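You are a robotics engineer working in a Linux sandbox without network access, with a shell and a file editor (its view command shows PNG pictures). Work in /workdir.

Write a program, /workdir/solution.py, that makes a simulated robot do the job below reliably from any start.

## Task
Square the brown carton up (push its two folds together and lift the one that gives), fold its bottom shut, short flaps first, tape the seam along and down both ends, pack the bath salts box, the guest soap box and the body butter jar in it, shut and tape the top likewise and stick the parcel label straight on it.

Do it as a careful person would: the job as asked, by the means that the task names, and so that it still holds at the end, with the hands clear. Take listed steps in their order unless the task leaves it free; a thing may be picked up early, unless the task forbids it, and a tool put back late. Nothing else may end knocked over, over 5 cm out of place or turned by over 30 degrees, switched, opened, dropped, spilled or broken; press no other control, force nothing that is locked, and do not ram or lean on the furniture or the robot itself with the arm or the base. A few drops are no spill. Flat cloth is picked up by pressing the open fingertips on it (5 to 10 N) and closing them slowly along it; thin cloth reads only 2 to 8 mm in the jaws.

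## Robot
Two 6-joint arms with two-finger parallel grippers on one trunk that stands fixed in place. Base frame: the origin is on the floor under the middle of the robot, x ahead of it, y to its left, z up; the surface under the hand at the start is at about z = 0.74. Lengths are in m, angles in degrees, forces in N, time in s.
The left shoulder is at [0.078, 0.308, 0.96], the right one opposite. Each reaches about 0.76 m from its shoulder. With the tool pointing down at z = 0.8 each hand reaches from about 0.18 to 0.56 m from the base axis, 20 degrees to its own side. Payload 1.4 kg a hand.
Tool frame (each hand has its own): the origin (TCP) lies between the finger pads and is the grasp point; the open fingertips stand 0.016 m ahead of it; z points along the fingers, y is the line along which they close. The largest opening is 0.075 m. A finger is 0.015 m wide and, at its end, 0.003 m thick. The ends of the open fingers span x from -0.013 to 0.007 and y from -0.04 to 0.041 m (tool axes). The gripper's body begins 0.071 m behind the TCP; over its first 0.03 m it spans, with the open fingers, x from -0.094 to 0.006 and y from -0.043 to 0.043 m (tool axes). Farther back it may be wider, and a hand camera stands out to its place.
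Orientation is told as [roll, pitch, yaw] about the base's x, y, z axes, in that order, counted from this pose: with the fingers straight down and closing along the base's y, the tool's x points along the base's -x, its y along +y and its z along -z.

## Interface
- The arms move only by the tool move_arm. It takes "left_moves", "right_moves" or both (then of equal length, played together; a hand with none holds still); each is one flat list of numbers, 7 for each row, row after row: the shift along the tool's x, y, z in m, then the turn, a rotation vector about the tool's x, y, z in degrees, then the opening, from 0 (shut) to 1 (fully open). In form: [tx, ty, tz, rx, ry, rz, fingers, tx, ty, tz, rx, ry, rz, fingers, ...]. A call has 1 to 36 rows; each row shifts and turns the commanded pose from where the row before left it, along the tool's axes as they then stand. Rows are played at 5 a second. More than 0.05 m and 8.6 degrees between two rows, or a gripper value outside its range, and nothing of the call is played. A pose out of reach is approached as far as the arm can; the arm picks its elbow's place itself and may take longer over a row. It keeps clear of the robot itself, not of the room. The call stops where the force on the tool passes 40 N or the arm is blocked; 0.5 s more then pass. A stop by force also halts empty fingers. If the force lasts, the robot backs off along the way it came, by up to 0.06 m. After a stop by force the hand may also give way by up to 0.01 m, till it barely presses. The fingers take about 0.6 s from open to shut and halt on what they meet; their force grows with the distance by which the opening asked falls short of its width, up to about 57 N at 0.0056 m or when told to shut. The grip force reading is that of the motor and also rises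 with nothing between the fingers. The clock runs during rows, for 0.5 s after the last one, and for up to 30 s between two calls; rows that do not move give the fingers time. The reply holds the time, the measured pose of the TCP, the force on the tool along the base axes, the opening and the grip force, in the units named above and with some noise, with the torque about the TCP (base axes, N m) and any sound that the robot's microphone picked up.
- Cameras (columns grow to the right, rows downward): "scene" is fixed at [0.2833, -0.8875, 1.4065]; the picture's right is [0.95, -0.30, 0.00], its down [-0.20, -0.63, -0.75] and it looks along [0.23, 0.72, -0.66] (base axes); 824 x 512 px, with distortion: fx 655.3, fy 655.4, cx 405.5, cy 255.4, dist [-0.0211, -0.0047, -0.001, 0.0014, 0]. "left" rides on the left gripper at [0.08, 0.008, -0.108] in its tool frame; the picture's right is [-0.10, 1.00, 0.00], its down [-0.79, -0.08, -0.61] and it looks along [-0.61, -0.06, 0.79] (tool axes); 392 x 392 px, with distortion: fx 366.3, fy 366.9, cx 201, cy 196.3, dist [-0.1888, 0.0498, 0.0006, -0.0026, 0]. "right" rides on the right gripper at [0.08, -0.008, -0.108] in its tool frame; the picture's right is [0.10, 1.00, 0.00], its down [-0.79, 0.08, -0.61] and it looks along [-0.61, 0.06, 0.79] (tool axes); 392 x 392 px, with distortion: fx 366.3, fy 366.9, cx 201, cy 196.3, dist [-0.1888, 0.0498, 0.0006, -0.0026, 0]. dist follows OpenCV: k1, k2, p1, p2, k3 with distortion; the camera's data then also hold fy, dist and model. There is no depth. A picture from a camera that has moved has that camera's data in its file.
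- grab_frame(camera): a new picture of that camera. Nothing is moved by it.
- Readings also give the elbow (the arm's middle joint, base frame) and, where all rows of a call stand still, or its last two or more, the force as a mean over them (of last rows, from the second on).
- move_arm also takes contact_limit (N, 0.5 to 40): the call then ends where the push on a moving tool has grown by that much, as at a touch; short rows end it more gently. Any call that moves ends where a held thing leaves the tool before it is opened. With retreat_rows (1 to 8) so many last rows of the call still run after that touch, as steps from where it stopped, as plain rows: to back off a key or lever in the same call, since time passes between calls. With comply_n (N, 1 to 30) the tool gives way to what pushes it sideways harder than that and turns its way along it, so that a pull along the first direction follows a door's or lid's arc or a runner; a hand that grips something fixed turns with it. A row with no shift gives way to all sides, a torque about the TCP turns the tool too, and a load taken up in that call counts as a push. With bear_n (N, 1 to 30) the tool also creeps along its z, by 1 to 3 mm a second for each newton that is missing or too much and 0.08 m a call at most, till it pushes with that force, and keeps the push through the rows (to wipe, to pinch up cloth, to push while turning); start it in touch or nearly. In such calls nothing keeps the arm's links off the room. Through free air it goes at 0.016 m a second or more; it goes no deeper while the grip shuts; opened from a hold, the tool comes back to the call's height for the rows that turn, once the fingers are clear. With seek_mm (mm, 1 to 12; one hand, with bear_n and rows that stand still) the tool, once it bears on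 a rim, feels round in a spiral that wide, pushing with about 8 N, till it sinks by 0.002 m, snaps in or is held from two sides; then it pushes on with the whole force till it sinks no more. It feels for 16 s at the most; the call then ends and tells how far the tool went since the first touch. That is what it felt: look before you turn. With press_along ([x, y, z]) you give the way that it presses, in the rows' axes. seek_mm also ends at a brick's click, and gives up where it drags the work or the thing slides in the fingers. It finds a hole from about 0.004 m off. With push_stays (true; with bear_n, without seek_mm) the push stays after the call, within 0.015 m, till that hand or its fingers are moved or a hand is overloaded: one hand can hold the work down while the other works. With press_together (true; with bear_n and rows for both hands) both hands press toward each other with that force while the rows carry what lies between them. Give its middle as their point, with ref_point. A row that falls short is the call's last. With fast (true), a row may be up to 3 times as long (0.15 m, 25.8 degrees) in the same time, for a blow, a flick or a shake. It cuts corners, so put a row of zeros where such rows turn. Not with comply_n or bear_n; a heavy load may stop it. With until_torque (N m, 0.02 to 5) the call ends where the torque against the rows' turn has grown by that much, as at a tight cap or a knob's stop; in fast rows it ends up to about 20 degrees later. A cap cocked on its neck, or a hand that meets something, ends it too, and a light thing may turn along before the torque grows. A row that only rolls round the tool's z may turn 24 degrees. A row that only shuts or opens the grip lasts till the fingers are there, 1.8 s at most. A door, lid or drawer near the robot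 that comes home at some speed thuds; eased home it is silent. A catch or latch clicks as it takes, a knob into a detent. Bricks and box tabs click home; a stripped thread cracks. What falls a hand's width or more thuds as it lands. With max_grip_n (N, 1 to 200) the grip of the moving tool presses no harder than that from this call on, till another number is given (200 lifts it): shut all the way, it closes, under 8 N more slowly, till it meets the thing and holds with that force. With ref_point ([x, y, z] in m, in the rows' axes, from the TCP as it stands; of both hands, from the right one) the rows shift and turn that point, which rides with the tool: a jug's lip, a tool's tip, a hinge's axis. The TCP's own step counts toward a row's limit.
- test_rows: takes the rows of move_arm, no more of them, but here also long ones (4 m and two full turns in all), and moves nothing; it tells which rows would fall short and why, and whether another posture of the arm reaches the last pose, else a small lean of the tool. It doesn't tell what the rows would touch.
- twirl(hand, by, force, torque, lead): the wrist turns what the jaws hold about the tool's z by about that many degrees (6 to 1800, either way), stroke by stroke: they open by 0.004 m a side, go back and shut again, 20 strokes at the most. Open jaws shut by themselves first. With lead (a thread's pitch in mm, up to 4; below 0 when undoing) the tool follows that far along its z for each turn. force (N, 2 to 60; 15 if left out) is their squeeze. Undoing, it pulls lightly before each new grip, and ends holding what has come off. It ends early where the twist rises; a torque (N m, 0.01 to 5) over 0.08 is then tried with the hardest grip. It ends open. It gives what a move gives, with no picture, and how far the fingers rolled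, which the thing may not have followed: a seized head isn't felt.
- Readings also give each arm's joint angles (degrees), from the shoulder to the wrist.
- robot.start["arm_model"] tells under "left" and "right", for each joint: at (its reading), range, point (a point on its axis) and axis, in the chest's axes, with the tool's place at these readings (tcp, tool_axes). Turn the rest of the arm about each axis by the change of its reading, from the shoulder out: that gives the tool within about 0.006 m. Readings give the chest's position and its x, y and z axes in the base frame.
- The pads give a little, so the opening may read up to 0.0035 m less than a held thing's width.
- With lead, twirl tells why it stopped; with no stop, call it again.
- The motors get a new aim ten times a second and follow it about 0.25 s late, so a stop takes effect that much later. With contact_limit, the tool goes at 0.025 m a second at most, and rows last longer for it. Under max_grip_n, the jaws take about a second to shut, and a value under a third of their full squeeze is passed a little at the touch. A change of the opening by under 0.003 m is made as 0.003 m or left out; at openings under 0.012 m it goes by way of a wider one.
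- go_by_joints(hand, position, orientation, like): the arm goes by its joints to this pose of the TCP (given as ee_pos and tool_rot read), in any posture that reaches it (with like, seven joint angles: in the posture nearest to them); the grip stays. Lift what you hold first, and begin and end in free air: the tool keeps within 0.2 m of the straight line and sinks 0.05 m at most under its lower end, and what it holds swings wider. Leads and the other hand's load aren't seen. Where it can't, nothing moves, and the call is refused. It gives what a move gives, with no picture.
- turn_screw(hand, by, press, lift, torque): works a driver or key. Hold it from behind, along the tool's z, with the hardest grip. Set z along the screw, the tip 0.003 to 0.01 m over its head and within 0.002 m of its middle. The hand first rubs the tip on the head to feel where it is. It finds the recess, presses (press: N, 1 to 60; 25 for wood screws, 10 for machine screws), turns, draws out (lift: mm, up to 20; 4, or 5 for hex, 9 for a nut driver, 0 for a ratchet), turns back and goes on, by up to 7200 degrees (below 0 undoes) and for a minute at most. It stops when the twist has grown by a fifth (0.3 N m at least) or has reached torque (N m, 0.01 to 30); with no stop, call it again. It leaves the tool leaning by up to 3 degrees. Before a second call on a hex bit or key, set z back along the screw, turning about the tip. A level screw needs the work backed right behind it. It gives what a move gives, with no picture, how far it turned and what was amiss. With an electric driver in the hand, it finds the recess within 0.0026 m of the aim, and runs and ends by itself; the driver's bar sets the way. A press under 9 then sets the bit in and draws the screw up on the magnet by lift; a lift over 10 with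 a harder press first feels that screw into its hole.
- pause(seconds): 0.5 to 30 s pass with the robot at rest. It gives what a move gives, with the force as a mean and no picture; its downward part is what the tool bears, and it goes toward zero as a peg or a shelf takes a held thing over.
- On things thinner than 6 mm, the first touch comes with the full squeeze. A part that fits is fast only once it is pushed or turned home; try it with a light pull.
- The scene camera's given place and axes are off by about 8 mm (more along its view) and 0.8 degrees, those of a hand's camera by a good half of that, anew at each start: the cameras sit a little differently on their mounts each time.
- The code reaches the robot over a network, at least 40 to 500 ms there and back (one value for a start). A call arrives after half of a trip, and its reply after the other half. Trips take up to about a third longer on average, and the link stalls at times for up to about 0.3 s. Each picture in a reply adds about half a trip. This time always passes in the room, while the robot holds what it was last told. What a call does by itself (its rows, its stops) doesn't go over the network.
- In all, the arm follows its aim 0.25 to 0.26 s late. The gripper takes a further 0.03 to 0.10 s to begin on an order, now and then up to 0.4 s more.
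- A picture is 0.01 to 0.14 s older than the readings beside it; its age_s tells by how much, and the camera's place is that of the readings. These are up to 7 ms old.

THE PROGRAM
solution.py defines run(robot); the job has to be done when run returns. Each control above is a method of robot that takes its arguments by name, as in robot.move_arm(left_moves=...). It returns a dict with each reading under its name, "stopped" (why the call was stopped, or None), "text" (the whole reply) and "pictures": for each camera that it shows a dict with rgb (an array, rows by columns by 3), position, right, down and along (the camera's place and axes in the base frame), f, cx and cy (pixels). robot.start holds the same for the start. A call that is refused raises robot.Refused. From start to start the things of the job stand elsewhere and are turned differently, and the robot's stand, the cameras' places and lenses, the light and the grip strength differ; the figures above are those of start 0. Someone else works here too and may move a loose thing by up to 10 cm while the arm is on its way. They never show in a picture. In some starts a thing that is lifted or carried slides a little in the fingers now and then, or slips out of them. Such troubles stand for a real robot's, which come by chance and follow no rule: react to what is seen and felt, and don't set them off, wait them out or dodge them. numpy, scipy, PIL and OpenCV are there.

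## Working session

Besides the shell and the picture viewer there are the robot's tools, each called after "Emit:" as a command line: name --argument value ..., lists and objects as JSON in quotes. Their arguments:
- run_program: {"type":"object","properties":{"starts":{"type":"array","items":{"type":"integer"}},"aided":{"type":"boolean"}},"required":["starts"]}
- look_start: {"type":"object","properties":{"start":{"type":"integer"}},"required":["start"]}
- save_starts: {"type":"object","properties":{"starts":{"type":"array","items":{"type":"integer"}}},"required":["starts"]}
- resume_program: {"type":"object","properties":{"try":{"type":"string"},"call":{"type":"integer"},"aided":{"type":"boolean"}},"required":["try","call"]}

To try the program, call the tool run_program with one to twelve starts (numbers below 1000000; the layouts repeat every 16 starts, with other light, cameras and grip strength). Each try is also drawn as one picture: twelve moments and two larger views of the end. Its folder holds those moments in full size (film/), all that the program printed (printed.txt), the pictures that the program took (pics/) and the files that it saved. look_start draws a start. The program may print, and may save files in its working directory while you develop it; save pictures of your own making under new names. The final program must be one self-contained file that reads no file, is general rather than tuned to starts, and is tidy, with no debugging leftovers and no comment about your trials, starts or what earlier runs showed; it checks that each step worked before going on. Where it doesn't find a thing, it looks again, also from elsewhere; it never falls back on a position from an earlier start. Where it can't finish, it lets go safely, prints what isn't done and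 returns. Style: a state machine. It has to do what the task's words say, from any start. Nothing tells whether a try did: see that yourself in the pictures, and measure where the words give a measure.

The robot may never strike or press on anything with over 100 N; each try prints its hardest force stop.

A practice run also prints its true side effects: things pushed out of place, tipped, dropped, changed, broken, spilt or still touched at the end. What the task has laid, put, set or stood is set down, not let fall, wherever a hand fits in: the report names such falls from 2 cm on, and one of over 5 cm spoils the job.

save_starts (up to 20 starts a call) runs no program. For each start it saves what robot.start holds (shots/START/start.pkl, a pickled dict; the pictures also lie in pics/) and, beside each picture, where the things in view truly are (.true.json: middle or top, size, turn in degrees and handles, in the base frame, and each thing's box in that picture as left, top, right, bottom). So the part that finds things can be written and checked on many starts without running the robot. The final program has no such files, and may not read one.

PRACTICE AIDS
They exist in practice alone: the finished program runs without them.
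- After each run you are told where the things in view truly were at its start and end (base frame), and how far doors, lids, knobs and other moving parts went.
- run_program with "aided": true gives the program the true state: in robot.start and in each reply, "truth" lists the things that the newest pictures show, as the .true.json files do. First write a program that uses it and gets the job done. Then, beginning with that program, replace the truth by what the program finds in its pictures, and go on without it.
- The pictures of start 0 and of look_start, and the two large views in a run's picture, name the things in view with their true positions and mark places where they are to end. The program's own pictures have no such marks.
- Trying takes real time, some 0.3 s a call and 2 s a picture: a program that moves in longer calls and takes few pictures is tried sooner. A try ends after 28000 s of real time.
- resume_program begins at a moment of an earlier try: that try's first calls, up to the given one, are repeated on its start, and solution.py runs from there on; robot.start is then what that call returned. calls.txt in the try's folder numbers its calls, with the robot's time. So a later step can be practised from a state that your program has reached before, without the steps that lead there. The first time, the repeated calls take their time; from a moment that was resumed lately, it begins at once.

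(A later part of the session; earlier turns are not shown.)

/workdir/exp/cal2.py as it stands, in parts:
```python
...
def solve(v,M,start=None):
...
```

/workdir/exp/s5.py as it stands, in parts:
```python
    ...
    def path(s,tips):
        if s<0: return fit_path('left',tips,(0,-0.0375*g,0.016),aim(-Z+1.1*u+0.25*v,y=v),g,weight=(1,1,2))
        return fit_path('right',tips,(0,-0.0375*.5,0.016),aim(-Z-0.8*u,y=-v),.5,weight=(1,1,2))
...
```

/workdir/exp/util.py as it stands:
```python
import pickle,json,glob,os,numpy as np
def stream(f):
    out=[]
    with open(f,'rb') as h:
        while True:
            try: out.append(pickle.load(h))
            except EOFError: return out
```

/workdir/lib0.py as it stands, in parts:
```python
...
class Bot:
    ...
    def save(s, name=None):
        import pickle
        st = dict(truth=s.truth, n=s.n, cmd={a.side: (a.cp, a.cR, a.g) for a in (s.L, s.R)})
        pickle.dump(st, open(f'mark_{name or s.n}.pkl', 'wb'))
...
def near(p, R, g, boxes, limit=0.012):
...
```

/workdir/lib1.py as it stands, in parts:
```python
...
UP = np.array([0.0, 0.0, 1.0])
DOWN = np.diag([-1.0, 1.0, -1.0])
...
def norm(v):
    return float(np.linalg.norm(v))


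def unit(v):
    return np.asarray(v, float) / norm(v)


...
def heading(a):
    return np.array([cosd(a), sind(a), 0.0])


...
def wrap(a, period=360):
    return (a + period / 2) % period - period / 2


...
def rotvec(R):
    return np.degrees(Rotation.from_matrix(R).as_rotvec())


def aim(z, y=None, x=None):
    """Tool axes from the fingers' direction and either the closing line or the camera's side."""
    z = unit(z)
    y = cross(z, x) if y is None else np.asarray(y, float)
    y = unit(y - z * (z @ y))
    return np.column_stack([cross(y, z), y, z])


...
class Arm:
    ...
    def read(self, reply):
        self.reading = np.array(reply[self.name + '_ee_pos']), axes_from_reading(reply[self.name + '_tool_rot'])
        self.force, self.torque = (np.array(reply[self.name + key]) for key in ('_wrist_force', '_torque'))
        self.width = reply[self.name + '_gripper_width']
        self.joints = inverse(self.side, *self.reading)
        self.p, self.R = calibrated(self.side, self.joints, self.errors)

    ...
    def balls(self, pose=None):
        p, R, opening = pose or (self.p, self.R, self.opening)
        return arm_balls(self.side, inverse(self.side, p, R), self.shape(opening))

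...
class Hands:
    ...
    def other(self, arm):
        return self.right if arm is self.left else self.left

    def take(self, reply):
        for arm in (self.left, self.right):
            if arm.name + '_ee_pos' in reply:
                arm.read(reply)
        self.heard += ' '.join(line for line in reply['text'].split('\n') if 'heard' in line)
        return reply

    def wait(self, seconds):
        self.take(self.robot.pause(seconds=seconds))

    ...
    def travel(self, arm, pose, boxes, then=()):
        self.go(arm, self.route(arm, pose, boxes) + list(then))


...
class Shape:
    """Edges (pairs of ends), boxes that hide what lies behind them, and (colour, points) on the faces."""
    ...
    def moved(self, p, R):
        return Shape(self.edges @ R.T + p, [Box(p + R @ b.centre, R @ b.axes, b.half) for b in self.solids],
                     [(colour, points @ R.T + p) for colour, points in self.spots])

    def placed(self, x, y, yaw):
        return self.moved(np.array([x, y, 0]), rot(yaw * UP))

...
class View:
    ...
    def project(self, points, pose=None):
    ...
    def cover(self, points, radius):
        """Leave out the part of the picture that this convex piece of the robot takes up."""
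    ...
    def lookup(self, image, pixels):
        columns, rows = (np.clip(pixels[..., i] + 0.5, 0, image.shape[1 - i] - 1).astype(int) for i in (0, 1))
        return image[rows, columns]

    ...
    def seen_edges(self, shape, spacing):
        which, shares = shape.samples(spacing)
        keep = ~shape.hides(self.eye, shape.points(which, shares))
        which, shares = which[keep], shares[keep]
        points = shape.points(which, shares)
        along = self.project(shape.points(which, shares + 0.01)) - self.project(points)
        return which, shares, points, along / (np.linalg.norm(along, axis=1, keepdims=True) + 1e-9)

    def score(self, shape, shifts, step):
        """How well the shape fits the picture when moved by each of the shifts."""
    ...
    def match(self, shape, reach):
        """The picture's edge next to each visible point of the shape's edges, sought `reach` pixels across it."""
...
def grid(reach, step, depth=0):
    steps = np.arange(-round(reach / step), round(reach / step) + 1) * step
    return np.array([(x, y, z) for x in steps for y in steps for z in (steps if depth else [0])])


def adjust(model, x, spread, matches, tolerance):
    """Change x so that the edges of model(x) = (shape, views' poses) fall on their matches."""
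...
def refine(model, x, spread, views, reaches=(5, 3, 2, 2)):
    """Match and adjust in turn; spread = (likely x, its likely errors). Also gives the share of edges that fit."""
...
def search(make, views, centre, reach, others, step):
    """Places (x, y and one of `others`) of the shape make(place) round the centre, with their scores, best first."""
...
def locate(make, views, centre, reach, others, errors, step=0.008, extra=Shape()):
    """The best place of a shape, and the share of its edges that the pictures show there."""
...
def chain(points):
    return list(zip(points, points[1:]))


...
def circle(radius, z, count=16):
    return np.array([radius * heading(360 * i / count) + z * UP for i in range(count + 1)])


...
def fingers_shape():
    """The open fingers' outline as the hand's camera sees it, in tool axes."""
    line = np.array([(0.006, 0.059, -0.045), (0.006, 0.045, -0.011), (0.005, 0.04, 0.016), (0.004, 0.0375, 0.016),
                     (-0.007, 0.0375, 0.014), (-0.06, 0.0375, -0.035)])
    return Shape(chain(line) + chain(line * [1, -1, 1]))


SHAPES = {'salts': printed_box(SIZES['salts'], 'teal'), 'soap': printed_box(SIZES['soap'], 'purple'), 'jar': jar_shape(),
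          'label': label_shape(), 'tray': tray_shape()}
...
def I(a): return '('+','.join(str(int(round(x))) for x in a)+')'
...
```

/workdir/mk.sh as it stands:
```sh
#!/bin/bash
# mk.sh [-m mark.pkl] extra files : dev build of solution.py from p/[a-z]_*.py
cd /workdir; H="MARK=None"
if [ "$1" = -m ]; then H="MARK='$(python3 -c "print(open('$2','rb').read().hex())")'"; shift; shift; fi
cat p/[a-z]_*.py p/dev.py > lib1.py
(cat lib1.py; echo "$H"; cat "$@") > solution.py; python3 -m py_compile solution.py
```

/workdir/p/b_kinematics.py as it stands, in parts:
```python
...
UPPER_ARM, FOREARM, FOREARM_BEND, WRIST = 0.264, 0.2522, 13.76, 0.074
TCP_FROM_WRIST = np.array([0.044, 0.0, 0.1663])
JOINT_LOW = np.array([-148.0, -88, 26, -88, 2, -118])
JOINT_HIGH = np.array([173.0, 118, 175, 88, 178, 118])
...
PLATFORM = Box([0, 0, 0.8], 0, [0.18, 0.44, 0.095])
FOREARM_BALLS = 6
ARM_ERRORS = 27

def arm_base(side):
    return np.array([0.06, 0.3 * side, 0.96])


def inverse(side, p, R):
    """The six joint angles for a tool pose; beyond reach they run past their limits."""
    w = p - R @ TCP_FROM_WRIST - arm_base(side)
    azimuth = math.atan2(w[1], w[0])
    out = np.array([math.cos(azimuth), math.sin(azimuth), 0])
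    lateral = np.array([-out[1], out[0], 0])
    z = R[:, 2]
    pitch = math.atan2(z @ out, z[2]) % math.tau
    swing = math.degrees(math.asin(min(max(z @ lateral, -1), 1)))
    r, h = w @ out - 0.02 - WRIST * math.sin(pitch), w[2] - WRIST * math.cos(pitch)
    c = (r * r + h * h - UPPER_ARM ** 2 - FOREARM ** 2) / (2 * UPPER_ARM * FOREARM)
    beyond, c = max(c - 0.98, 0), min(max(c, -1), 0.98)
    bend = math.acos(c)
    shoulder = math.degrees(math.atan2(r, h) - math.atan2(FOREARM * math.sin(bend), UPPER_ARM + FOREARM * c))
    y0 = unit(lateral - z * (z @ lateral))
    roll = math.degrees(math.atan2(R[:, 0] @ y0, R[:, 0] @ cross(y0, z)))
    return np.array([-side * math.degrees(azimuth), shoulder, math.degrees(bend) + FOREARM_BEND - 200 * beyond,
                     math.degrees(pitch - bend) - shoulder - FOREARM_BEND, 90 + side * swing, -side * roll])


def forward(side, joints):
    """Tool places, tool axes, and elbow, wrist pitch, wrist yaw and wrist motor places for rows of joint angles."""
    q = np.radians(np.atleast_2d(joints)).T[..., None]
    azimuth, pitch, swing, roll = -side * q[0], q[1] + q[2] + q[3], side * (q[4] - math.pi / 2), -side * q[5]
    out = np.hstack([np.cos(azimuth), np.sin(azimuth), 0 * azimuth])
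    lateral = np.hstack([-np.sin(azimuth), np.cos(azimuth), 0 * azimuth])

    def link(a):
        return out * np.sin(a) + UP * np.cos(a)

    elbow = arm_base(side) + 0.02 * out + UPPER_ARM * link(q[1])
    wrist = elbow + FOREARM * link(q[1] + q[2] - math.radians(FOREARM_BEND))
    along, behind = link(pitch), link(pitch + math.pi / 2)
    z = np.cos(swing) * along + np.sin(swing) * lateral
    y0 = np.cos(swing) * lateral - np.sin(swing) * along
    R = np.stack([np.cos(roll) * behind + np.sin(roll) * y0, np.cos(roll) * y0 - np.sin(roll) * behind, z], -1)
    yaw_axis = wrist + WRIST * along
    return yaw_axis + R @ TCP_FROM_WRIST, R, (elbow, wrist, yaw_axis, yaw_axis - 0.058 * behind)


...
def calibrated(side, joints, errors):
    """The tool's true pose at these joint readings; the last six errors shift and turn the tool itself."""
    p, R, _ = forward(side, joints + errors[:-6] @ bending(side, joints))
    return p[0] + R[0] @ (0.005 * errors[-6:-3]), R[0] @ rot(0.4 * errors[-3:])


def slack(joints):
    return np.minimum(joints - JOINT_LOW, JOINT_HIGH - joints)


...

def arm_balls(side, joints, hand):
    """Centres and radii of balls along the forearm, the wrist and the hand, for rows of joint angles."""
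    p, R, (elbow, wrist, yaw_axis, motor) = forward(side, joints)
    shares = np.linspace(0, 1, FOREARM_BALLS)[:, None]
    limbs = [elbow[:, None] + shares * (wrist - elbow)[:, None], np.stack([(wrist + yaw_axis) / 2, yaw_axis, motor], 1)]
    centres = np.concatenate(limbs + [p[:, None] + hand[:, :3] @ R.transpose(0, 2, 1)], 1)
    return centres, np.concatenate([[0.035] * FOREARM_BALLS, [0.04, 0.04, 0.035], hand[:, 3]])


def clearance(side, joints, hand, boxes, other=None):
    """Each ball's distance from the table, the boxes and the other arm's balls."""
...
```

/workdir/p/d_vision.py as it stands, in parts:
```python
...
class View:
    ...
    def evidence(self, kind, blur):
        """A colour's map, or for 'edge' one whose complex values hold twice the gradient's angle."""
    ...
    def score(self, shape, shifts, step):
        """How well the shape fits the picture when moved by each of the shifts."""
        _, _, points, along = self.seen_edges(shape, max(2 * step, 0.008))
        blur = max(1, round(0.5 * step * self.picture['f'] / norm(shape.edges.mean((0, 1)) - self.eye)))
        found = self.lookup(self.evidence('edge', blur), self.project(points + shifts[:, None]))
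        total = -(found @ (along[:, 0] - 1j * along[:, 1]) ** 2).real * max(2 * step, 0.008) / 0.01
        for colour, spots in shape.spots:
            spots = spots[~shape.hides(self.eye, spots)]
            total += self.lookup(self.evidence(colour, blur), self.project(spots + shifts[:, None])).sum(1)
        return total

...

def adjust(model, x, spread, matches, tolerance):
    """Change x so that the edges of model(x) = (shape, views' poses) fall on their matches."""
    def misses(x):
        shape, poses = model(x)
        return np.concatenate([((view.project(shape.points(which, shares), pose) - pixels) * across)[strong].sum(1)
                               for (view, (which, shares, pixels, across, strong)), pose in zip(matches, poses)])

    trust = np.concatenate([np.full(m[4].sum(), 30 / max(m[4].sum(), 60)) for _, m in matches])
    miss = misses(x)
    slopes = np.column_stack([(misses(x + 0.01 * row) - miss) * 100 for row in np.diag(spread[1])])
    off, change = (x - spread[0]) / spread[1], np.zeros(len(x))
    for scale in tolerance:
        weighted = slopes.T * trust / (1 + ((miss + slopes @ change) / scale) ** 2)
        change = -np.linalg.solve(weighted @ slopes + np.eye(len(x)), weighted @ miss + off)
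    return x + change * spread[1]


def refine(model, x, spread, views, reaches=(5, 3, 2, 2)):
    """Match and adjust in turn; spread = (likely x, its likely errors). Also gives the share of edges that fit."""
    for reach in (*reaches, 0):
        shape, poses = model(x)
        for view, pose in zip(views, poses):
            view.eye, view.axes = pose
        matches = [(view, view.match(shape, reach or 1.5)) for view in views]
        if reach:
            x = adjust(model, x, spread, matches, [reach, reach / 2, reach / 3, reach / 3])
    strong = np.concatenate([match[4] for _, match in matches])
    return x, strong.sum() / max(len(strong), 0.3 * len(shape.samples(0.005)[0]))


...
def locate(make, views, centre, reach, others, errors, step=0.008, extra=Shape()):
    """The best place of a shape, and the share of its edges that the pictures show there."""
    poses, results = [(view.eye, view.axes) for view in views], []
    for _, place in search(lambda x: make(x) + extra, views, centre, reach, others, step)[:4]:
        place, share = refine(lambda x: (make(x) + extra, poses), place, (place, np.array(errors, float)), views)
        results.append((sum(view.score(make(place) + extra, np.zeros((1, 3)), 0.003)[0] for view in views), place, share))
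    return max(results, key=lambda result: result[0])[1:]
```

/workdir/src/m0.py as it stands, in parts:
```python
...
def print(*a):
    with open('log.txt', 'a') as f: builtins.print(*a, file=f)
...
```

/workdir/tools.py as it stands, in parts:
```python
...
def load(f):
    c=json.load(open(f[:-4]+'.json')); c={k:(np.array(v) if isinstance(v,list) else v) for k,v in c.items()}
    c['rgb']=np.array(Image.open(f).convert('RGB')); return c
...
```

```bash
cd /workdir && python3 - <<'E'
s=open('p/b_kinematics.py').read()
a=s.index('def inverse('); b=s.index('def forward(')
s=s[:a]+'''def inverse(side, p, R):
    """The six joint angles for a tool pose, or for many; beyond reach they run past their limits."""
    w, x, z = (p - R @ TCP_FROM_WRIST - arm_base(side)).T, R[..., 0].T, R[..., 2].T
    azimuth = np.arctan2(w[1], w[0])
    c, s = np.cos(azimuth), np.sin(azimuth)
    pitch, swing = np.arctan2(c * z[0] + s * z[1], z[2]) % math.tau, np.arcsin(np.clip(c * z[1] - s * z[0], -1, 1))
    r, h = np.hypot(w[0], w[1]) - 0.02 - WRIST * np.sin(pitch), w[2] - WRIST * np.cos(pitch)
    stretch = (r * r + h * h - UPPER_ARM ** 2 - FOREARM ** 2) / (2 * UPPER_ARM * FOREARM)
    bend = np.arccos(np.clip(stretch, -1, 0.98))
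    shoulder = np.arctan2(r, h) - np.arctan2(FOREARM * np.sin(bend), UPPER_ARM + FOREARM * np.cos(bend))
    out, lateral = c * x[0] + s * x[1], c * x[1] - s * x[0]
    roll = np.arctan2(np.cos(swing) * lateral - np.sin(swing) * (out * np.sin(pitch) + x[2] * np.cos(pitch)),
                      out * np.cos(pitch) - x[2] * np.sin(pitch))
    joints = [-side * azimuth, shoulder, bend - 3.5 * np.maximum(stretch - 0.98, 0), pitch - bend - shoulder,
              side * swing, -side * roll]
    return np.degrees(joints).T + [0, 0, FOREARM_BEND, -FOREARM_BEND, 90, 0]


'''+s[b:]
s=s.replace('''def arm_balls(side''','''def arm_parts(side, p, R, opening):
    """The arm as convex pieces: (points, radius) each."""
    elbow, wrist, yaw_axis, motor = (place[0] for place in forward(side, inverse(side, p, R))[2])
    finger = np.vstack([FINGER, (0.006, 0, -0.07), (0.006, 0.03, -0.07), (-0.07, 0, -0.07), (-0.07, 0.03, -0.07)])
    finger = finger + [0, 0.0375 * opening, 0]
    slab = np.array([(x, y, z) for x in (-0.094, 0.006) for y in (-0.05, 0.05) for z in (-0.062, -0.09)])
    hand = [(finger, 0.003), (finger * [1, -1, 1], 0.003), (slab, 0.002), ([(-0.044, 0, -0.11), (-0.044, 0, -0.17)], 0.04),
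            ([(0, 0, -0.12), (0.093, 0, -0.124)], 0.022)]
    limbs = [([wrist, yaw_axis, motor], 0.05), ([elbow, wrist], 0.05), ([arm_base(side), elbow], 0.055)]
    return [(p + np.array(points) @ R.T, radius) for points, radius in hand] + [(np.array(a), r) for a, r in limbs]


def arm_balls(side''').replace("FOREARM_BALLS = 6\n","""FINGER = np.array([(0.006, 0.0205, -0.045), (0.006, 0.0068, -0.0127), (0.005, 0.0025, 0.016), (0.004, 0, 0.016),
                   (-0.009, 0, 0.014), (-0.042, 0, -0.035)])
FOREARM_BALLS = 6
""")
open('p/b_kinematics.py','w').write(s)
s=open('p/e_things.py').read()
a=s.index("    line = np.array([(0.006, 0.059"); b=s.index("    return Shape(chain(line)")
s=s[:a]+"    line = FINGER + [0, 0.0375, 0]\n"+s[b:]
open('p/e_things.py','w').write(s)
E
cat > p/f_eyes.py <<'E'
# ---------------------------------------------------------------- looking

def picture_pose(picture):
    left, _, right = np.linalg.svd(np.column_stack([picture[key] for key in ('right', 'down', 'along')]))
    return np.array(picture['position'], float), left @ right


class Eyes:
    def __init__(self, hands):
        self.hands, self.random = hands, np.random.default_rng(0)
        self.scene = picture_pose(hands.robot.start['pictures']['scene'])
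        self.mounts = {}
        for arm in (hands.left, hands.right):
            (eye, axes), (p, R) = picture_pose(hands.robot.start['pictures'][arm.name]), arm.reading
            self.mounts[arm] = (R.T @ (eye - p), R.T @ axes)

    def camera(self, arm, p, R):
        return p + R @ self.mounts[arm][0], R @ self.mounts[arm][1]

    def view(self, arm=None):
        """A new picture from this arm's camera, or from the scene camera."""
        name = arm.name if arm else 'scene'
        picture = self.hands.robot.grab_frame(camera=name)['pictures'][name]
        view = View(picture, *(self.camera(arm, arm.p, arm.R) if arm else self.scene))
        view.arm, view.joints = arm, arm and arm.joints
        for each in (self.hands.left, self.hands.right):
            parts = arm_parts(each.side, each.p, each.R, each.width / 0.075)
            for points, radius in parts[:3] if each is arm else parts:
                view.cover(points, radius + (0 if each is arm else 0.008))
        return view

    def viewpoints(self, arm, target, boxes, distances=(0.33, 0.5), lowest=45):
        """Rows of joint angles at which the arm is clear and its camera has the target above the fingertips."""
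        count = 6000
        turns = self.random.uniform((0, 0, 0), (360, 90 - lowest, 360), (count, 3))
        axes = Rotation.from_euler('ZYZ', turns, degrees=True).as_matrix() @ DOWN
        eyes = target - axes @ unit([0, -0.1, 1]) * self.random.uniform(*distances, (count, 1))
        R = axes @ self.mounts[arm][1].T
        joints = inverse(arm.side, eyes - R @ self.mounts[arm][0], R)
        joints = joints[slack(joints).min(1) > 8][:400]
        return joints[clearance(arm.side, joints, arm.shape(1.0), boxes, self.hands.other(arm).balls()).min(1) > 0.035]

    def view_from(self, arm, joints, boxes):
        places, axes, _ = forward(arm.side, joints)
        self.hands.travel(arm, (places[0], axes[0], 1.0), boxes)
        self.hands.wait(0.5)
        return self.view(arm)

    def fit_mount(self, arm, views):
        """Place the camera on its hand by the fingers, which alone stay sharp in the mean of its pictures."""
        mean = View(dict(views[0].picture, rgb=np.mean([view.picture['rgb'] for view in views], 0)), *self.mounts[arm])
        shifts = grid(0.016, 0.002, depth=True)
        eye = mean.eye - shifts[mean.score(fingers_shape(), shifts, 0.002).argmax()]
        eye, share = refine(lambda x: (fingers_shape(), [(x, mean.axes)]), eye, (eye, np.full(3, 0.005)), [mean])
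        if share > 0.7:
            self.mounts[arm] = (eye, mean.axes)

    def calibrate(self, views, places):
        """Fit the arms' errors and the things' places together, so that all pictures of the things agree."""
        arms = (self.hands.left, self.hands.right)
        for arm in arms:
            self.fit_mount(arm, [view for view in views if view.arm is arm])
        names = [name for name in places if name != 'tray']

        def group(x):
            return sum((SHAPES[name].placed(*place) for name, place in zip(names, x.reshape(-1, 3))), Shape())

        def model(x):
            errors = dict(zip(arms, x[:2 * ARM_ERRORS].reshape(2, -1)))
            return group(x[2 * ARM_ERRORS:]), [
                self.camera(view.arm, *calibrated(view.arm.side, view.joints, errors[view.arm])) for view in views]

        x = np.concatenate([np.zeros(2 * ARM_ERRORS), *(places[name] for name in names)])
        spread = (x.copy(), np.concatenate([np.ones(2 * ARM_ERRORS), np.tile([0.03, 0.03, 8], len(names))]))
        shape, poses = model(x)
        middle = shape.edges.mean((0, 1)) * [1, 1, 0]
        whole = (shape + Shape(spots=SHAPES['tray'].placed(*places['tray']).spots)).moved(-middle, np.eye(3))
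        matches = []
        for view, pose in zip(views, poses):
            view.eye, view.axes = pose
            place = search(lambda x: whole.placed(*x), [view], middle, 0.066, [[a] for a in range(-9, 10, 3)], 0.006)[0][1]
            matches.append((view, view.match(whole.placed(*place), 6)))
        for _ in range(2):
            x = adjust(model, x, spread, matches, [30, 15, 8, 4, 3, 3])
        x, share = refine(model, x, spread, views, (6, 4, 3, 2, 2))
        for arm, errors in zip(arms, x[:2 * ARM_ERRORS].reshape(2, -1)):
            arm.errors = errors
        places.update(zip(names, x[2 * ARM_ERRORS:].reshape(-1, 3)))
        return share


def find_goods(views, centre):
    """The places of the tray, of what is on it and of the label, and how well the worst of them fits."""
    places, shares = {}, []
    for name, reach, yaws in (('tray', 0.25, range(0, 180, 15)), ('salts', 0.16, range(0, 180, 10)),
                              ('soap', 0.16, range(0, 180, 10)), ('jar', 0.16, [0]), ('label', 0.3, range(-50, 51, 10))):
        places[name], share = locate(lambda x: SHAPES[name].placed(*x), views, places.get('tray', centre), reach,
                                     [[yaw] for yaw in yaws], (0.01, 0.01, 10), step=0.012 if name == 'tray' else 0.008)
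        shares.append(share)
    return places, min(shares)


E
./mk.sh exp/cal.py && cat > exp/off.py <<'E'
"""offline replay helpers"""
import sys; sys.path[:0]=['/workdir','/workdir/exp']
from lib1 import *
from util import *
from PIL import Image
import time
def rgb(f): return np.array(Image.open(f).convert('RGB'))
class Replay:
    def __init__(s,run):
        s.O=stream(run+'/obs.pkl'); s.run=run; s.files={c:sorted(glob.glob(f'{run}/pics/*_{c}.png')) for c in('left','right','scene')}; s.T0={}
        for o in s.O:
            for t in o.get('truth') or []: s.T0.setdefault(t['name'],t)
        for o in s.O:
            for c,p in o['pictures'].items(): p['file']=s.files[c].pop(0)
        s.start=s.O[0]; s.hands=Hands(s); s.eyes=Eyes(s.hands)
    def grab_frame(s,camera):
        p=s.cur['pictures'][camera]; return {'pictures':{camera:dict(p,rgb=rgb(p['file']))}}
    def views(s):
        T={}
        for o in s.O[1:]:
            if 'left_ee_pos' in o: s.hands.take(o)
            for t in o.get('truth') or []: T[t['name']]=t
            if o['call']=='grab_frame':
                s.cur=o; c=o['kw']['camera']; v=s.eyes.view(getattr(s.hands,c,None)); v.n=o['n']; v.T=dict(T); yield v
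def show(v,shape=None,k=1,col=(255,0,0)):
    im=v.picture['rgb'].copy(); im[v.free==0]=im[v.free==0]//2+np.uint8([0,0,60]); im=cv2.resize(im,None,fx=k,fy=k,interpolation=cv2.INTER_CUBIC)
    if shape is not None:
        for p in v.project(v.seen_edges(shape,0.005)[2]): cv2.circle(im,tuple(((p+.5)*k-.5).clip(-9,9999).round().astype(int)),1 if k>1 else 0,col,-1)
    return im
def sheet(ims,cols,f='/workdir/v/a.png'):
    H=ims[0].shape[0]; ims=[cv2.resize(i,(i.shape[1]*H//i.shape[0],H),interpolation=cv2.INTER_AREA) for i in ims]; rows=[np.hstack(ims[i:i+cols]) for i in range(0,len(ims),cols)]; W=max(r.shape[1] for r in rows)
    Image.fromarray(np.vstack([np.pad(r,((0,0),(0,W-r.shape[1]),(0,0))) for r in rows])).save(f)
TN={'salts':'bath salts box','soap':'guest soap box','jar':'body butter jar','label':'parcel label','tray':'toiletries tray'}
def errs(places,T): return ' '.join(f"{n}{I([*(1000*(p[:2]-T[TN[n]]['centre'][:2])),0 if n=='jar' else wrap(p[2]-T[TN[n]]['yaw']-(90 if n=='label' else 0),180)])}" for n,p in places.items())
E
cat > exp/cal8.py <<'E'
from off import *
q=np.random.default_rng(0).uniform(JOINT_LOW+1,JOINT_HIGH-1,(1000,6)); q[:,0]/=3; p,R,_=forward(1,q); e=abs(inverse(1,p,R)-q).max(1); print('ik',np.mean(e<1e-6),abs(inverse(1,p[3],R[3])-inverse(1,p,R)[3]).max())
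XT=pickle.load(open('/tmp/calx.pkl','rb'))
for st in (5,21,3,8,40):
    r=Replay(f'runs/069_start{st}'); V=[v for v in r.views() if v.arm]; t=time.time()
    c=np.array(r.T0['toiletries tray']['centre'])+[.08,0,0]
    ref=max(V[:18],key=lambda v:np.mean(v.lookup(v.free,v.project(c+grid(.12,.04))))+.5*-v.axes[2,2])
    places,sh=find_goods([ref],[.45,.05]); print(st,'first %.2f'%sh,errs(places,r.T0),'%.1fs'%(time.time()-t))
    if st==5: ims=[show(ref,sum((SHAPES[n].placed(*p) for n,p in places.items()),Shape()))]
    use=V[::2]; sh=r.eyes.calibrate(use,places); print('   cal %.2f'%sh,errs(places,r.T0),'%.1fs'%(time.time()-t))
    G=sum((SHAPES[n].placed(*p) for n,p in places.items() if n!='tray'),Shape()); E=[]
    for v in V[1::2]:
        v.eye,v.axes=r.eyes.camera(v.arm,*calibrated(v.arm.side,v.joints,v.arm.errors)); p0=(v.eye,v.axes)
        x,s=refine(lambda x:(G.moved(x@p0[1][:,:2].T,np.eye(3)),[p0]),np.zeros(2),(np.zeros(2),np.full(2,.01)),[v]); E.append(norm(x)*1000)
    print('   held-out mm',np.round(E,1))
    if st==5: ims+=[show(v,G) for v in V[1::6]]; sheet(ims,4)
E
python3 exp/cal8.py
```

```text
ik 0.796 0.0
5 first 0.72 tray(8,-2,0) salts(13,-2,3) soap(9,-4,2) jar(13,-5,0) label(-198,-6,0) 0.7s
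   cal 0.67 tray(8,-2,0) salts(-4,6,3) soap(-3,5,0) jar(-3,3,0) label(-216,-1,0) 4.0s
   held-out mm [3.4 1.4 4.1 4.9 4.2 2.4 1.1 2.5 2.4 1.  0.8 3.3 3.5 3.8 3.6 0.5 3.  2.4]
21 first 0.67 tray(5,-15,3) salts(13,-13,4) soap(4,-11,3) jar(9,-14,0) label(43,-130,-14) 0.6s
   cal 0.85 tray(5,-15,3) salts(-4,10,2) soap(-6,7,1) jar(-2,7,0) label(30,-108,-16) 4.2s
   held-out mm [0.9 1.  0.5 2.3 1.3 1.3 4.  1.5 2.1 1.8 2.2 1.9 1.  1.1 1.7 0.8 2.6 2.1]
3 first 0.50 tray(-6,4,3) salts(-2,4,3) soap(-8,4,3) jar(94,41,0) label(-4,13,4) 0.6s
   cal 0.89 tray(-6,4,3) salts(-10,-2,0) soap(-10,-1,0) jar(92,35,0) label(-11,-2,0) 4.4s
   held-out mm [1.6 2.7 0.6 0.2 1.6 2.9 0.4 0.8 0.7 1.6 2.4 1.7 2.3 1.8 1.9 1.7 1.7 0.3]
8 first 0.69 tray(-21,26,89) salts(-22,11,-2) soap(-17,12,-2) jar(-19,15,0) label(3,-235,-30) 0.6s
   cal 0.89 tray(-21,26,89) salts(5,-1,0) soap(4,-2,0) jar(5,-2,0) label(64,-268,-24) 4.3s
   held-out mm [1.9 1.7 1.5 3.1 0.8 1.1 2.7 0.4 3.5 1.4 1.8 1.9 1.3 2.6 1.8 2.9 2.6 2.3]
40 first 0.73 tray(-6,12,-4) salts(-2,10,-2) soap(0,11,-2) jar(-4,15,0) label(-8,12,-1) 0.6s
   cal 0.96 tray(-6,12,-4) salts(3,-2,0) soap(3,-3,0) jar(4,-3,0) label(2,-1,0) 4.4s
   held-out mm [0.8 1.6 1.6 3.  1.5 1.6 3.9 0.6 3.3 2.3 1.8 0.3 1.4 2.7 1.3 2.1 2.1 1. ]
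```

View /workdir/v/a.png

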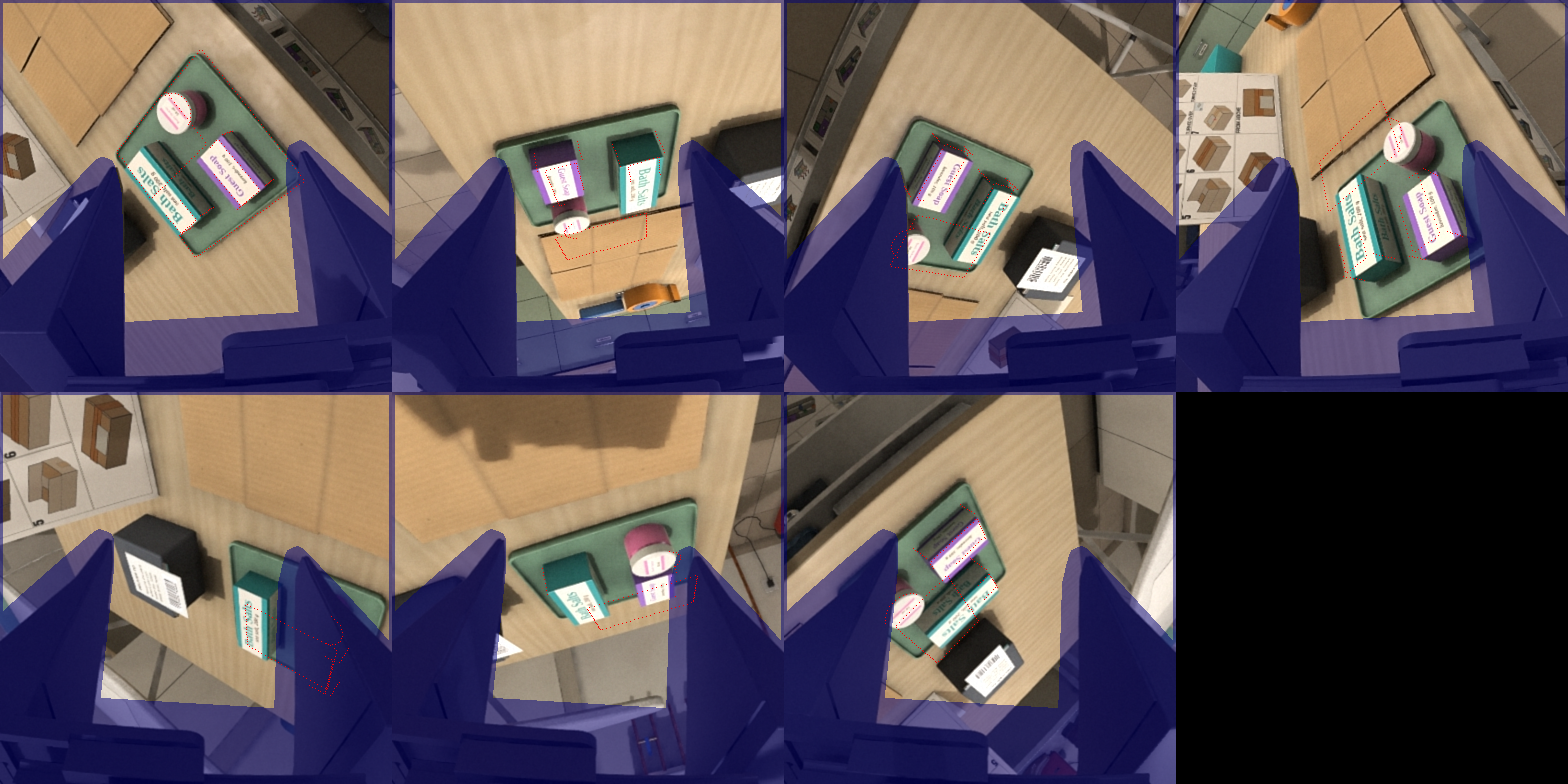

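```bash
cd /workdir && python3 - <<'E'
s=open('p/f_eyes.py').read()
a=s.index('    def calibrate(')
s=s[:a]+'''    def calibrate(self, views, places, rough=False):
        """Fit the arms' errors and the things' places together, so that all pictures of the things agree."""
        arms, names = (self.hands.left, self.hands.right), list(places)

        def model(x):
            errors, things = dict(zip(arms, x[:2 * ARM_ERRORS].reshape(2, -1))), x[2 * ARM_ERRORS:].reshape(-1, 3)
            return (sum((SHAPES[name].placed(*place) for name, place in zip(names, things)), Shape()),
                    [self.camera(view.arm, *calibrated(view.arm.side, view.joints, errors[view.arm])) for view in views])

        x = np.concatenate([arm.errors for arm in arms] + [places[name] for name in names])
        spread = (np.concatenate([np.zeros(2 * ARM_ERRORS), x[2 * ARM_ERRORS:]]),
                  np.concatenate([np.ones(2 * ARM_ERRORS), np.tile(self.doubt, len(names))]))
        if rough:
            shape, poses = model(x)
            middle = shape.edges.mean((0, 1)) * [1, 1, 0]
            whole, matches = shape.moved(-middle, np.eye(3)), []
            for view, pose in zip(views, poses):
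                view.eye, view.axes = pose
                found = search(lambda x: whole.placed(*x), [view], middle, 0.066, [[a] for a in range(-12, 13, 3)], 0.006)
                matches.append((view, view.match(whole.placed(*found[0][1]), 6)))
            for _ in range(2):
                x = adjust(model, x, spread, matches, [30, 15, 8, 4, 3, 3])
        x, share = refine(model, x, spread, views, (6, 4, 3) if rough else (6, 4, 3, 2, 2))
        for arm, errors in zip(arms, x[:2 * ARM_ERRORS].reshape(2, -1)):
            arm.errors = errors
        places.update(zip(names, x[2 * ARM_ERRORS:].reshape(-1, 3)))
        return share


def find(name, views, centre, reach, step=0.008):
    yaws = {'jar': [0], 'label': range(-50, 51, 10)}.get(name, range(0, 180, 10))
    return locate(lambda x: SHAPES[name].placed(*x), views, centre, reach, [[yaw] for yaw in yaws], (0.01, 0.01, 10), step)


'''
s=s.replace("        self.mounts = {}\n","        self.mounts, self.doubt = {}, [0.03, 0.03, 8]\n")
open('p/f_eyes.py','w').write(s)
E
./mk.sh exp/cal.py; cat > exp/cal8.py <<'E'
from off import *
for st in (5,21,3,8,40):
    r=Replay(f'runs/069_start{st}'); V=[v for v in r.views() if v.arm]; t=time.time()
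    c=np.array(r.T0['toiletries tray']['centre'])+[.08,0,0]
    ref=max(V[:18],key=lambda v:np.mean(v.lookup(v.free,v.project(c+grid(.12,.04))))+.5*-v.axes[2,2])
    tray,sh=find('tray',[ref],[.45,.05],.25,.012); places={'tray':tray}; use=V[::2]
    for arm in (r.hands.left,r.hands.right): r.eyes.fit_mount(arm,[v for v in use if v.arm is arm])
    s1=r.eyes.calibrate(use,places,True); print(st,'first %.2f %.2f'%(sh,s1),errs(places,r.T0),'%.1fs'%(time.time()-t)); tray=places.pop('tray'); S=[]
    for n in ('salts','soap','jar','label'):
        places[n],sh=find(n,use[::2],tray[:2]+[.17*(n=='label'),0],.16); S.append(round(sh,2))
    print('   found',S,errs(places,r.T0),'%.1fs'%(time.time()-t))
    sh=r.eyes.calibrate(use,places); print('   cal %.2f'%sh,errs(places,r.T0),'%.1fs'%(time.time()-t))
    G=sum((SHAPES[n].placed(*p) for n,p in places.items() if n!='tray'),Shape()); E=[]
    for v in V[1::2]:
        v.eye,v.axes=r.eyes.camera(v.arm,*calibrated(v.arm.side,v.joints,v.arm.errors)); p0=(v.eye,v.axes)
        x,s=refine(lambda x:(G.moved(x@p0[1][:,:2].T,np.eye(3)),[p0]),np.zeros(2),(np.zeros(2),np.full(2,.01)),[v]); E.append(norm(x)*1000)
    print('   held-out mm',np.round(E,1))
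    e0=[r.hands.left.errors,r.hands.right.errors]
    places={n:np.array([*r.T0[TN[n]]['centre'][:2],p[2]]) for n,p in places.items()}; r.eyes.doubt=[.0005,.0005,2]; r.eyes.calibrate(V,places,True); r.eyes.calibrate(V,places)
    for arm,e in zip((r.hands.left,r.hands.right),e0):
        out=[]
        for p,R in (([.42,-.2,.9],DOWN),([.42,-.55,.8],DOWN),([.45,.05,.8],DOWN)) if arm.side<0 else (([.42,-.1,.9],aim([.5,-.7,-.7],x=UP)),([.42,-.2,.92],aim([.4,-.7,-.5],x=UP)),([.45,.05,.8],DOWN)):
            q=inverse(arm.side,np.array(p),R); a,b=calibrated(arm.side,q,e),calibrated(arm.side,q,arm.errors); out.append(I((a[0]-b[0])*1000)+'%.1f'%norm(rotvec(a[1].T@b[1]))+' raw'+I((b[0]-p)*1000))
        print('   tip vs truth-cal',arm.name,*out)
E
python3 exp/cal8.py
```

```text
5 first 0.85 0.88 tray(-7,16,2) 2.4s
   found [np.float64(0.71), np.float64(0.59), np.float64(0.68), np.float64(0.52)] salts(-5,18,2) soap(-1,16,-1) jar(86,111,0) label(-4,23,2) 5.3s
   cal 0.92 salts(-6,11,2) soap(-7,8,1) jar(83,102,0) label(-6,16,2) 7.0s
   held-out mm [0.9 1.2 1.2 3.  2.3 1.9 3.2 0.9 1.8 1.5 1.1 2.6 1.1 1.4 1.7 0.7 1.  2.1]
   tip vs truth-cal left (0,13,2)0.8 raw(5,0,-13) (3,13,1)0.8 raw(7,-2,-12) (-3,8,1)2.4 raw(1,7,-1)
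   tip vs truth-cal right (-2,7,-2)1.3 raw(1,3,2) (5,6,-1)1.3 raw(5,0,2) (-5,10,2)1.4 raw(48,50,231)
21 first 0.97 0.87 tray(-10,14,2) 2.4s
   found [np.float64(0.81), np.float64(0.63), np.float64(0.71), np.float64(0.71)] salts(-8,15,1) soap(92,-5,0) jar(81,108,0) label(-7,20,1) 5.5s
   cal 0.93 salts(-7,11,2) soap(89,-12,2) jar(82,102,0) label(-7,16,2) 7.2s
   held-out mm [1.5 0.8 0.9 2.8 3.  1.8 4.1 1.5 1.9 1.3 2.1 2.3 1.1 1.5 1.2 2.  2.3 2.6]
   tip vs truth-cal left (1,12,2)1.0 raw(4,-1,-13) (3,13,0)1.1 raw(5,-2,-12) (-6,8,1)2.5 raw(2,8,0)
   tip vs truth-cal right (0,9,-1)1.4 raw(1,2,2) (7,8,0)1.4 raw(3,-2,3) (-7,9,2)1.2 raw(48,50,232)
3 first 0.89 0.88 tray(-13,3,1) 2.5s
   found [np.float64(0.67), np.float64(0.64), np.float64(0.64), np.float64(0.61)] salts(-11,2,1) soap(-11,3,5) jar(112,-51,0) label(-10,5,2) 5.7s
   cal 0.91 salts(-13,1,1) soap(-14,2,0) jar(111,-52,0) label(-14,1,0) 7.4s
   held-out mm [2.3 2.9 0.6 2.3 7.8 1.9 4.7 6.4 3.1 1.8 2.4 2.2 2.2 1.6 2.  1.8 1.7 0.6]
   tip vs truth-cal left (-10,10,3)0.8 raw(-2,-1,-3) (-10,12,-1)0.9 raw(-1,-1,-5) (-13,3,-1)2.6 raw(-2,6,1)
   tip vs truth-cal right (-10,3,3)0.8 raw(-3,-5,-2) (-8,4,2)0.7 raw(-6,-3,-2) (-10,5,-9)1.8 raw(54,34,223)
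8 first 0.73 0.70 tray(-7,6,88) 2.2s
   found [np.float64(0.62), np.float64(0.57), np.float64(0.62), np.float64(0.48)] salts(-8,4,-3) soap(-1,8,-1) jar(82,97,0) label(-15,3,-1) 5.0s
   cal 0.85 salts(-2,2,1) soap(-3,0,0) jar(83,97,0) label(-3,4,1) 6.5s
   held-out mm [3.1 3.8 4.  2.2 4.1 1.7 1.6 1.1 1.8 1.6 2.2 1.5 1.2 2.7 1.5 2.7 1.9 2. ]
   tip vs truth-cal left (-2,9,1)2.3 raw(-3,5,8) (0,11,0)2.8 raw(-2,6,7) (6,7,4)2.7 raw(1,1,4)
   tip vs truth-cal right (-1,0,0)0.4 raw(3,0,2) (1,1,1)0.4 raw(3,-2,2) (-1,1,3)0.5 raw(51,46,229)
40 first 0.70 0.76 tray(-1,4,1) 2.1s
   found [np.float64(0.62), np.float64(0.64), np.float64(0.62), np.float64(0.56)] salts(-2,3,4) soap(103,-12,-1) jar(87,102,0) label(2,7,2) 4.8s
   cal 0.80 salts(-11,4,2) soap(92,-12,-1) jar(74,99,0) label(-11,8,2) 6.3s
   held-out mm [1.7 2.8 2.  2.7 5.6 3.5 0.9 2.6 4.8 2.5 2.9 0.7 1.4 4.3 1.3 2.9 2.1 1.4]
   tip vs truth-cal left (8,16,0)2.4 raw(-3,5,8) (9,17,-5)2.3 raw(-1,7,7) (4,4,4)4.2 raw(0,0,2)
   tip vs truth-cal right (-6,2,2)1.3 raw(3,0,2) (1,5,3)1.3 raw(4,-2,2) (-7,3,-1)1.6 raw(51,46,230)
```

```bash
cd /workdir && python3 - <<'E'
s=open('p/d_vision.py').read()
s=s.replace("            total += self.lookup(self.evidence(colour, blur), self.project(spots + shifts[:, None])).sum(1)\n",
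"            found = self.lookup(self.evidence(colour, blur), self.project(spots + shifts[:, None]))\n            total += found.sum(1) * (0.6 if colour in ('white', 'dark') else 2)\n")
a=s.index('def adjust('); b=s.index('def refine(')
s=s[:a]+'''def near(likely, errors):
    return lambda x: (x - likely) / errors


def adjust(model, x, prior, matches, tolerances):
    """Change x so that the edges of model(x) = (shape, views' poses) fall on their matches and prior(x) stays small."""
    def misses(x):
        shape, poses = model(x)
        return np.concatenate([((view.project(shape.points(which, shares), pose) - pixels) * across)[strong].sum(1)
                               for (view, (which, shares, pixels, across, strong)), pose in zip(matches, poses)]
                              + [prior(x)])

    trust = np.concatenate([np.full(m[4].sum(), 30 / max(m[4].sum(), 60)) for _, m in matches])
    miss, change = misses(x), np.zeros(len(x))
    slopes = np.column_stack([(misses(x + step) - miss) / 1e-5 for step in 1e-5 * np.eye(len(x))])
    for tolerance in tolerances:
        weights = np.ones(len(miss))
        weights[:len(trust)] = trust / (1 + ((miss + slopes @ change)[:len(trust)] / tolerance) ** 2)
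        change = -np.linalg.solve(slopes.T * weights @ slopes, slopes.T * weights @ miss)
    return x + change


'''+s[b:]
s=s.replace('''def refine(model, x, spread, views, reaches=(5, 3, 2, 2)):
    """Match and adjust in turn; spread = (likely x, its likely errors). Also gives the share of edges that fit."""''','''def refine(model, x, prior, views, reaches=(5, 3, 2, 2)):
    """Match and adjust in turn. Gives x and the share of the edges that fit."""''').replace("adjust(model, x, spread,","adjust(model, x, prior,").replace("(place, np.array(errors, float))","near(place, errors)")
open('p/d_vision.py','w').write(s)
s=open('p/f_eyes.py').read()
s=s.replace("(eye, np.full(3, 0.005))","near(eye, 0.005)")
s=s.replace('''        spread = (np.concatenate([np.zeros(2 * ARM_ERRORS), x[2 * ARM_ERRORS:]]),
                  np.concatenate([np.ones(2 * ARM_ERRORS), np.tile(self.doubt, len(names))]))
''','''        stay = near(x[2 * ARM_ERRORS:], np.tile(self.doubt, len(names)))

        def prior(x):
            """The arms' errors are small, and those at the fingertips are some millimetres."""
            tips = [(calibrated(arm.side, joints, errors)[0] - forward(arm.side, joints)[0][0]) / 0.008
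                    for arm, errors in zip(arms, x[:2 * ARM_ERRORS].reshape(2, -1)) for joints in USUAL_POSTURES]
            return np.concatenate([x[:2 * ARM_ERRORS], *tips, stay(x[2 * ARM_ERRORS:])])

''').replace("x, spread,","x, prior,").replace("def picture_pose","USUAL_POSTURES = np.array([(20.0, 20, 85, 70, 90, 0), (45.0, 45, 70, 45, 90, 0), (-10.0, 30, 90, 55, 90, 0)])\n\n\ndef picture_pose")
open('p/f_eyes.py','w').write(s)
s=open('exp/cal8.py').read().replace("(np.zeros(2),np.full(2,.01))","near(0,.01)").replace("S.append(round(sh,2))","S.append(float(round(sh,2)))").replace("([.45,.05,.8],DOWN)) if","([.42,-.05,.8],DOWN)) if")
s+='''    pickle.dump([(a.errors,r.eyes.mounts[a]) for a in (r.hands.left,r.hands.right)],open(f'/workdir/exp/calib{st}.pkl','wb'))
    if st in(5,8):
        t=r.T0['brown carton']; u=heading(t['yaw']); w=heading(t['yaw']+90); o=np.array([*t['centre'][:2],.753]); a=np.arange(-.14,.32,.0006); b=np.arange(.16,-.16,-.0006); P=o+a[None,:,None]*u+b[:,None,None]*w
        best=sorted(V,key=lambda v:-np.mean(v.lookup(v.free,v.project(P[::20,::20])))+.3*v.axes[2,2])[:2]
        for v in best:
            m=v.project(P).astype(np.float32); im=cv2.remap(v.picture['rgb'],m,None,cv2.INTER_CUBIC)
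            for x in np.arange(-.14,.32,.01):
                for y in np.arange(-.16,.16,.01): im[int(round((.16-y)/.0006))-1,int(round((x+.14)/.0006))]=(0,0,255) if abs(x)>1e-6 and abs(y)>1e-6 else (255,0,0)
            IM.append(im)
sheet(IM,2)
'''
open('exp/cal8.py','w').write(s.replace("for st in","IM=[]\nfor st in",1))
E
./mk.sh exp/cal.py; python3 exp/cal8.py
```

```text
5 first 0.87 0.87 tray(-5,7,1) 2.6s
   found [0.78, 0.67, 0.72, 0.56] salts(-3,8,1) soap(-4,7,3) jar(87,100,0) label(-1,11,1) 5.6s
   cal 0.93 salts(-5,6,1) soap(-6,4,1) jar(84,97,0) label(-6,10,2) 7.5s
   held-out mm [1.1 1.7 1.3 3.3 2.  2.1 4.  1.3 1.9 1.1 1.2 2.5 0.9 1.2 1.9 0.7 0.6 1.9]
   tip vs truth-cal left (0,8,1)0.4 raw(5,0,-13) (1,8,0)0.4 raw(7,-2,-12) (-3,3,0)1.9 raw(1,7,-1)
   tip vs truth-cal right (-3,3,-1)1.0 raw(1,3,2) (2,4,0)0.9 raw(4,0,2) (-4,3,0)1.0 raw(-2,5,1)
21 first 0.68 0.71 tray(-5,-2,-90) 2.6s
   found [0.62, 0.63, 0.59, 0.52] salts(-6,-2,0) soap(-2,4,2) jar(88,84,0) label(-6,-9,-2) 5.4s
   cal 0.86 salts(-3,2,2) soap(-4,-1,1) jar(89,92,0) label(-3,6,2) 7.2s
   held-out mm [5.7 2.  2.3 2.5 5.2 1.  4.7 1.  4.8 2.2 2.2 1.9 1.4 1.3 2.4 1.6 2.1 2.6]
   tip vs truth-cal left (1,5,2)0.5 raw(3,1,-15) (1,7,1)0.3 raw(4,-2,-14) (-5,1,-1)1.2 raw(3,7,-2)
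   tip vs truth-cal right (-2,1,1)0.7 raw(1,2,3) (1,2,1)0.8 raw(4,-2,3) (-2,0,1)0.7 raw(-2,4,2)
3 first 0.89 0.90 tray(-7,2,0) 2.6s
   found [0.6, 0.7, 0.64, 0.6] salts(-5,0,-1) soap(-5,1,1) jar(118,-51,0) label(-5,4,2) 5.8s
   cal 0.90 salts(-10,0,0) soap(-10,1,0) jar(114,-52,0) label(-11,0,0) 7.8s
   held-out mm [2.5 3.4 0.3 2.4 7.7 2.9 5.6 6.4 3.8 2.  2.2 2.  1.8 1.4 2.  1.8 1.6 0.4]
   tip vs truth-cal left (-8,8,2)0.6 raw(-2,-1,-3) (-7,9,-2)0.7 raw(-1,0,-5) (-9,3,-2)2.5 raw(-2,6,1)
   tip vs truth-cal right (-8,2,2)0.7 raw(-3,-5,-1) (-7,2,1)0.5 raw(-6,-2,-2) (-10,1,1)0.8 raw(-1,-7,-2)
8 first 0.50 0.85 tray(-2,0,0) 2.6s
   found [0.66, 0.76, 0.61, 0.69] salts(-2,-2,3) soap(-3,-2,2) jar(-2,-3,0) label(0,-1,1) 5.4s
   cal 0.96 salts(0,0,0) soap(0,-1,0) jar(1,0,0) label(-1,2,1) 7.3s
   held-out mm [2.1 4.1 3.3 2.  0.9 2.1 3.7 2.9 5.8 1.5 1.7 1.4 1.3 2.5 1.5 2.4 1.7 2.2]
   tip vs truth-cal left (5,-4,1)0.6 raw(-3,5,8) (5,-4,3)0.6 raw(-2,6,7) (0,1,0)0.9 raw(1,1,4)
   tip vs truth-cal right (0,-1,0)0.1 raw(2,0,2) (1,0,1)0.1 raw(3,-2,2) (1,-1,1)0.1 raw(0,2,1)
40 first 0.72 0.80 tray(0,-1,0) 2.5s
   found [0.58, 0.59, 0.58, 0.58] salts(5,-3,4) soap(-1,-3,3) jar(0,-3,0) label(3,3,3) 5.3s
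   cal 0.93 salts(-1,2,0) soap(-1,0,0) jar(0,1,0) label(-2,4,0) 7.3s
   held-out mm [1.  2.2 1.6 2.4 2.1 1.2 3.7 1.6 3.6 2.3 1.8 0.3 1.3 2.7 1.1 1.8 1.8 1. ]
   tip vs truth-cal left (-1,2,-2)0.8 raw(-3,5,8) (0,2,-2)0.9 raw(-1,7,7) (3,1,3)0.5 raw(0,0,2)
   tip vs truth-cal right (0,1,-1)0.1 raw(3,0,2) (2,2,0)0.3 raw(3,-2,2) (0,1,0)0.2 raw(1,2,1)
```

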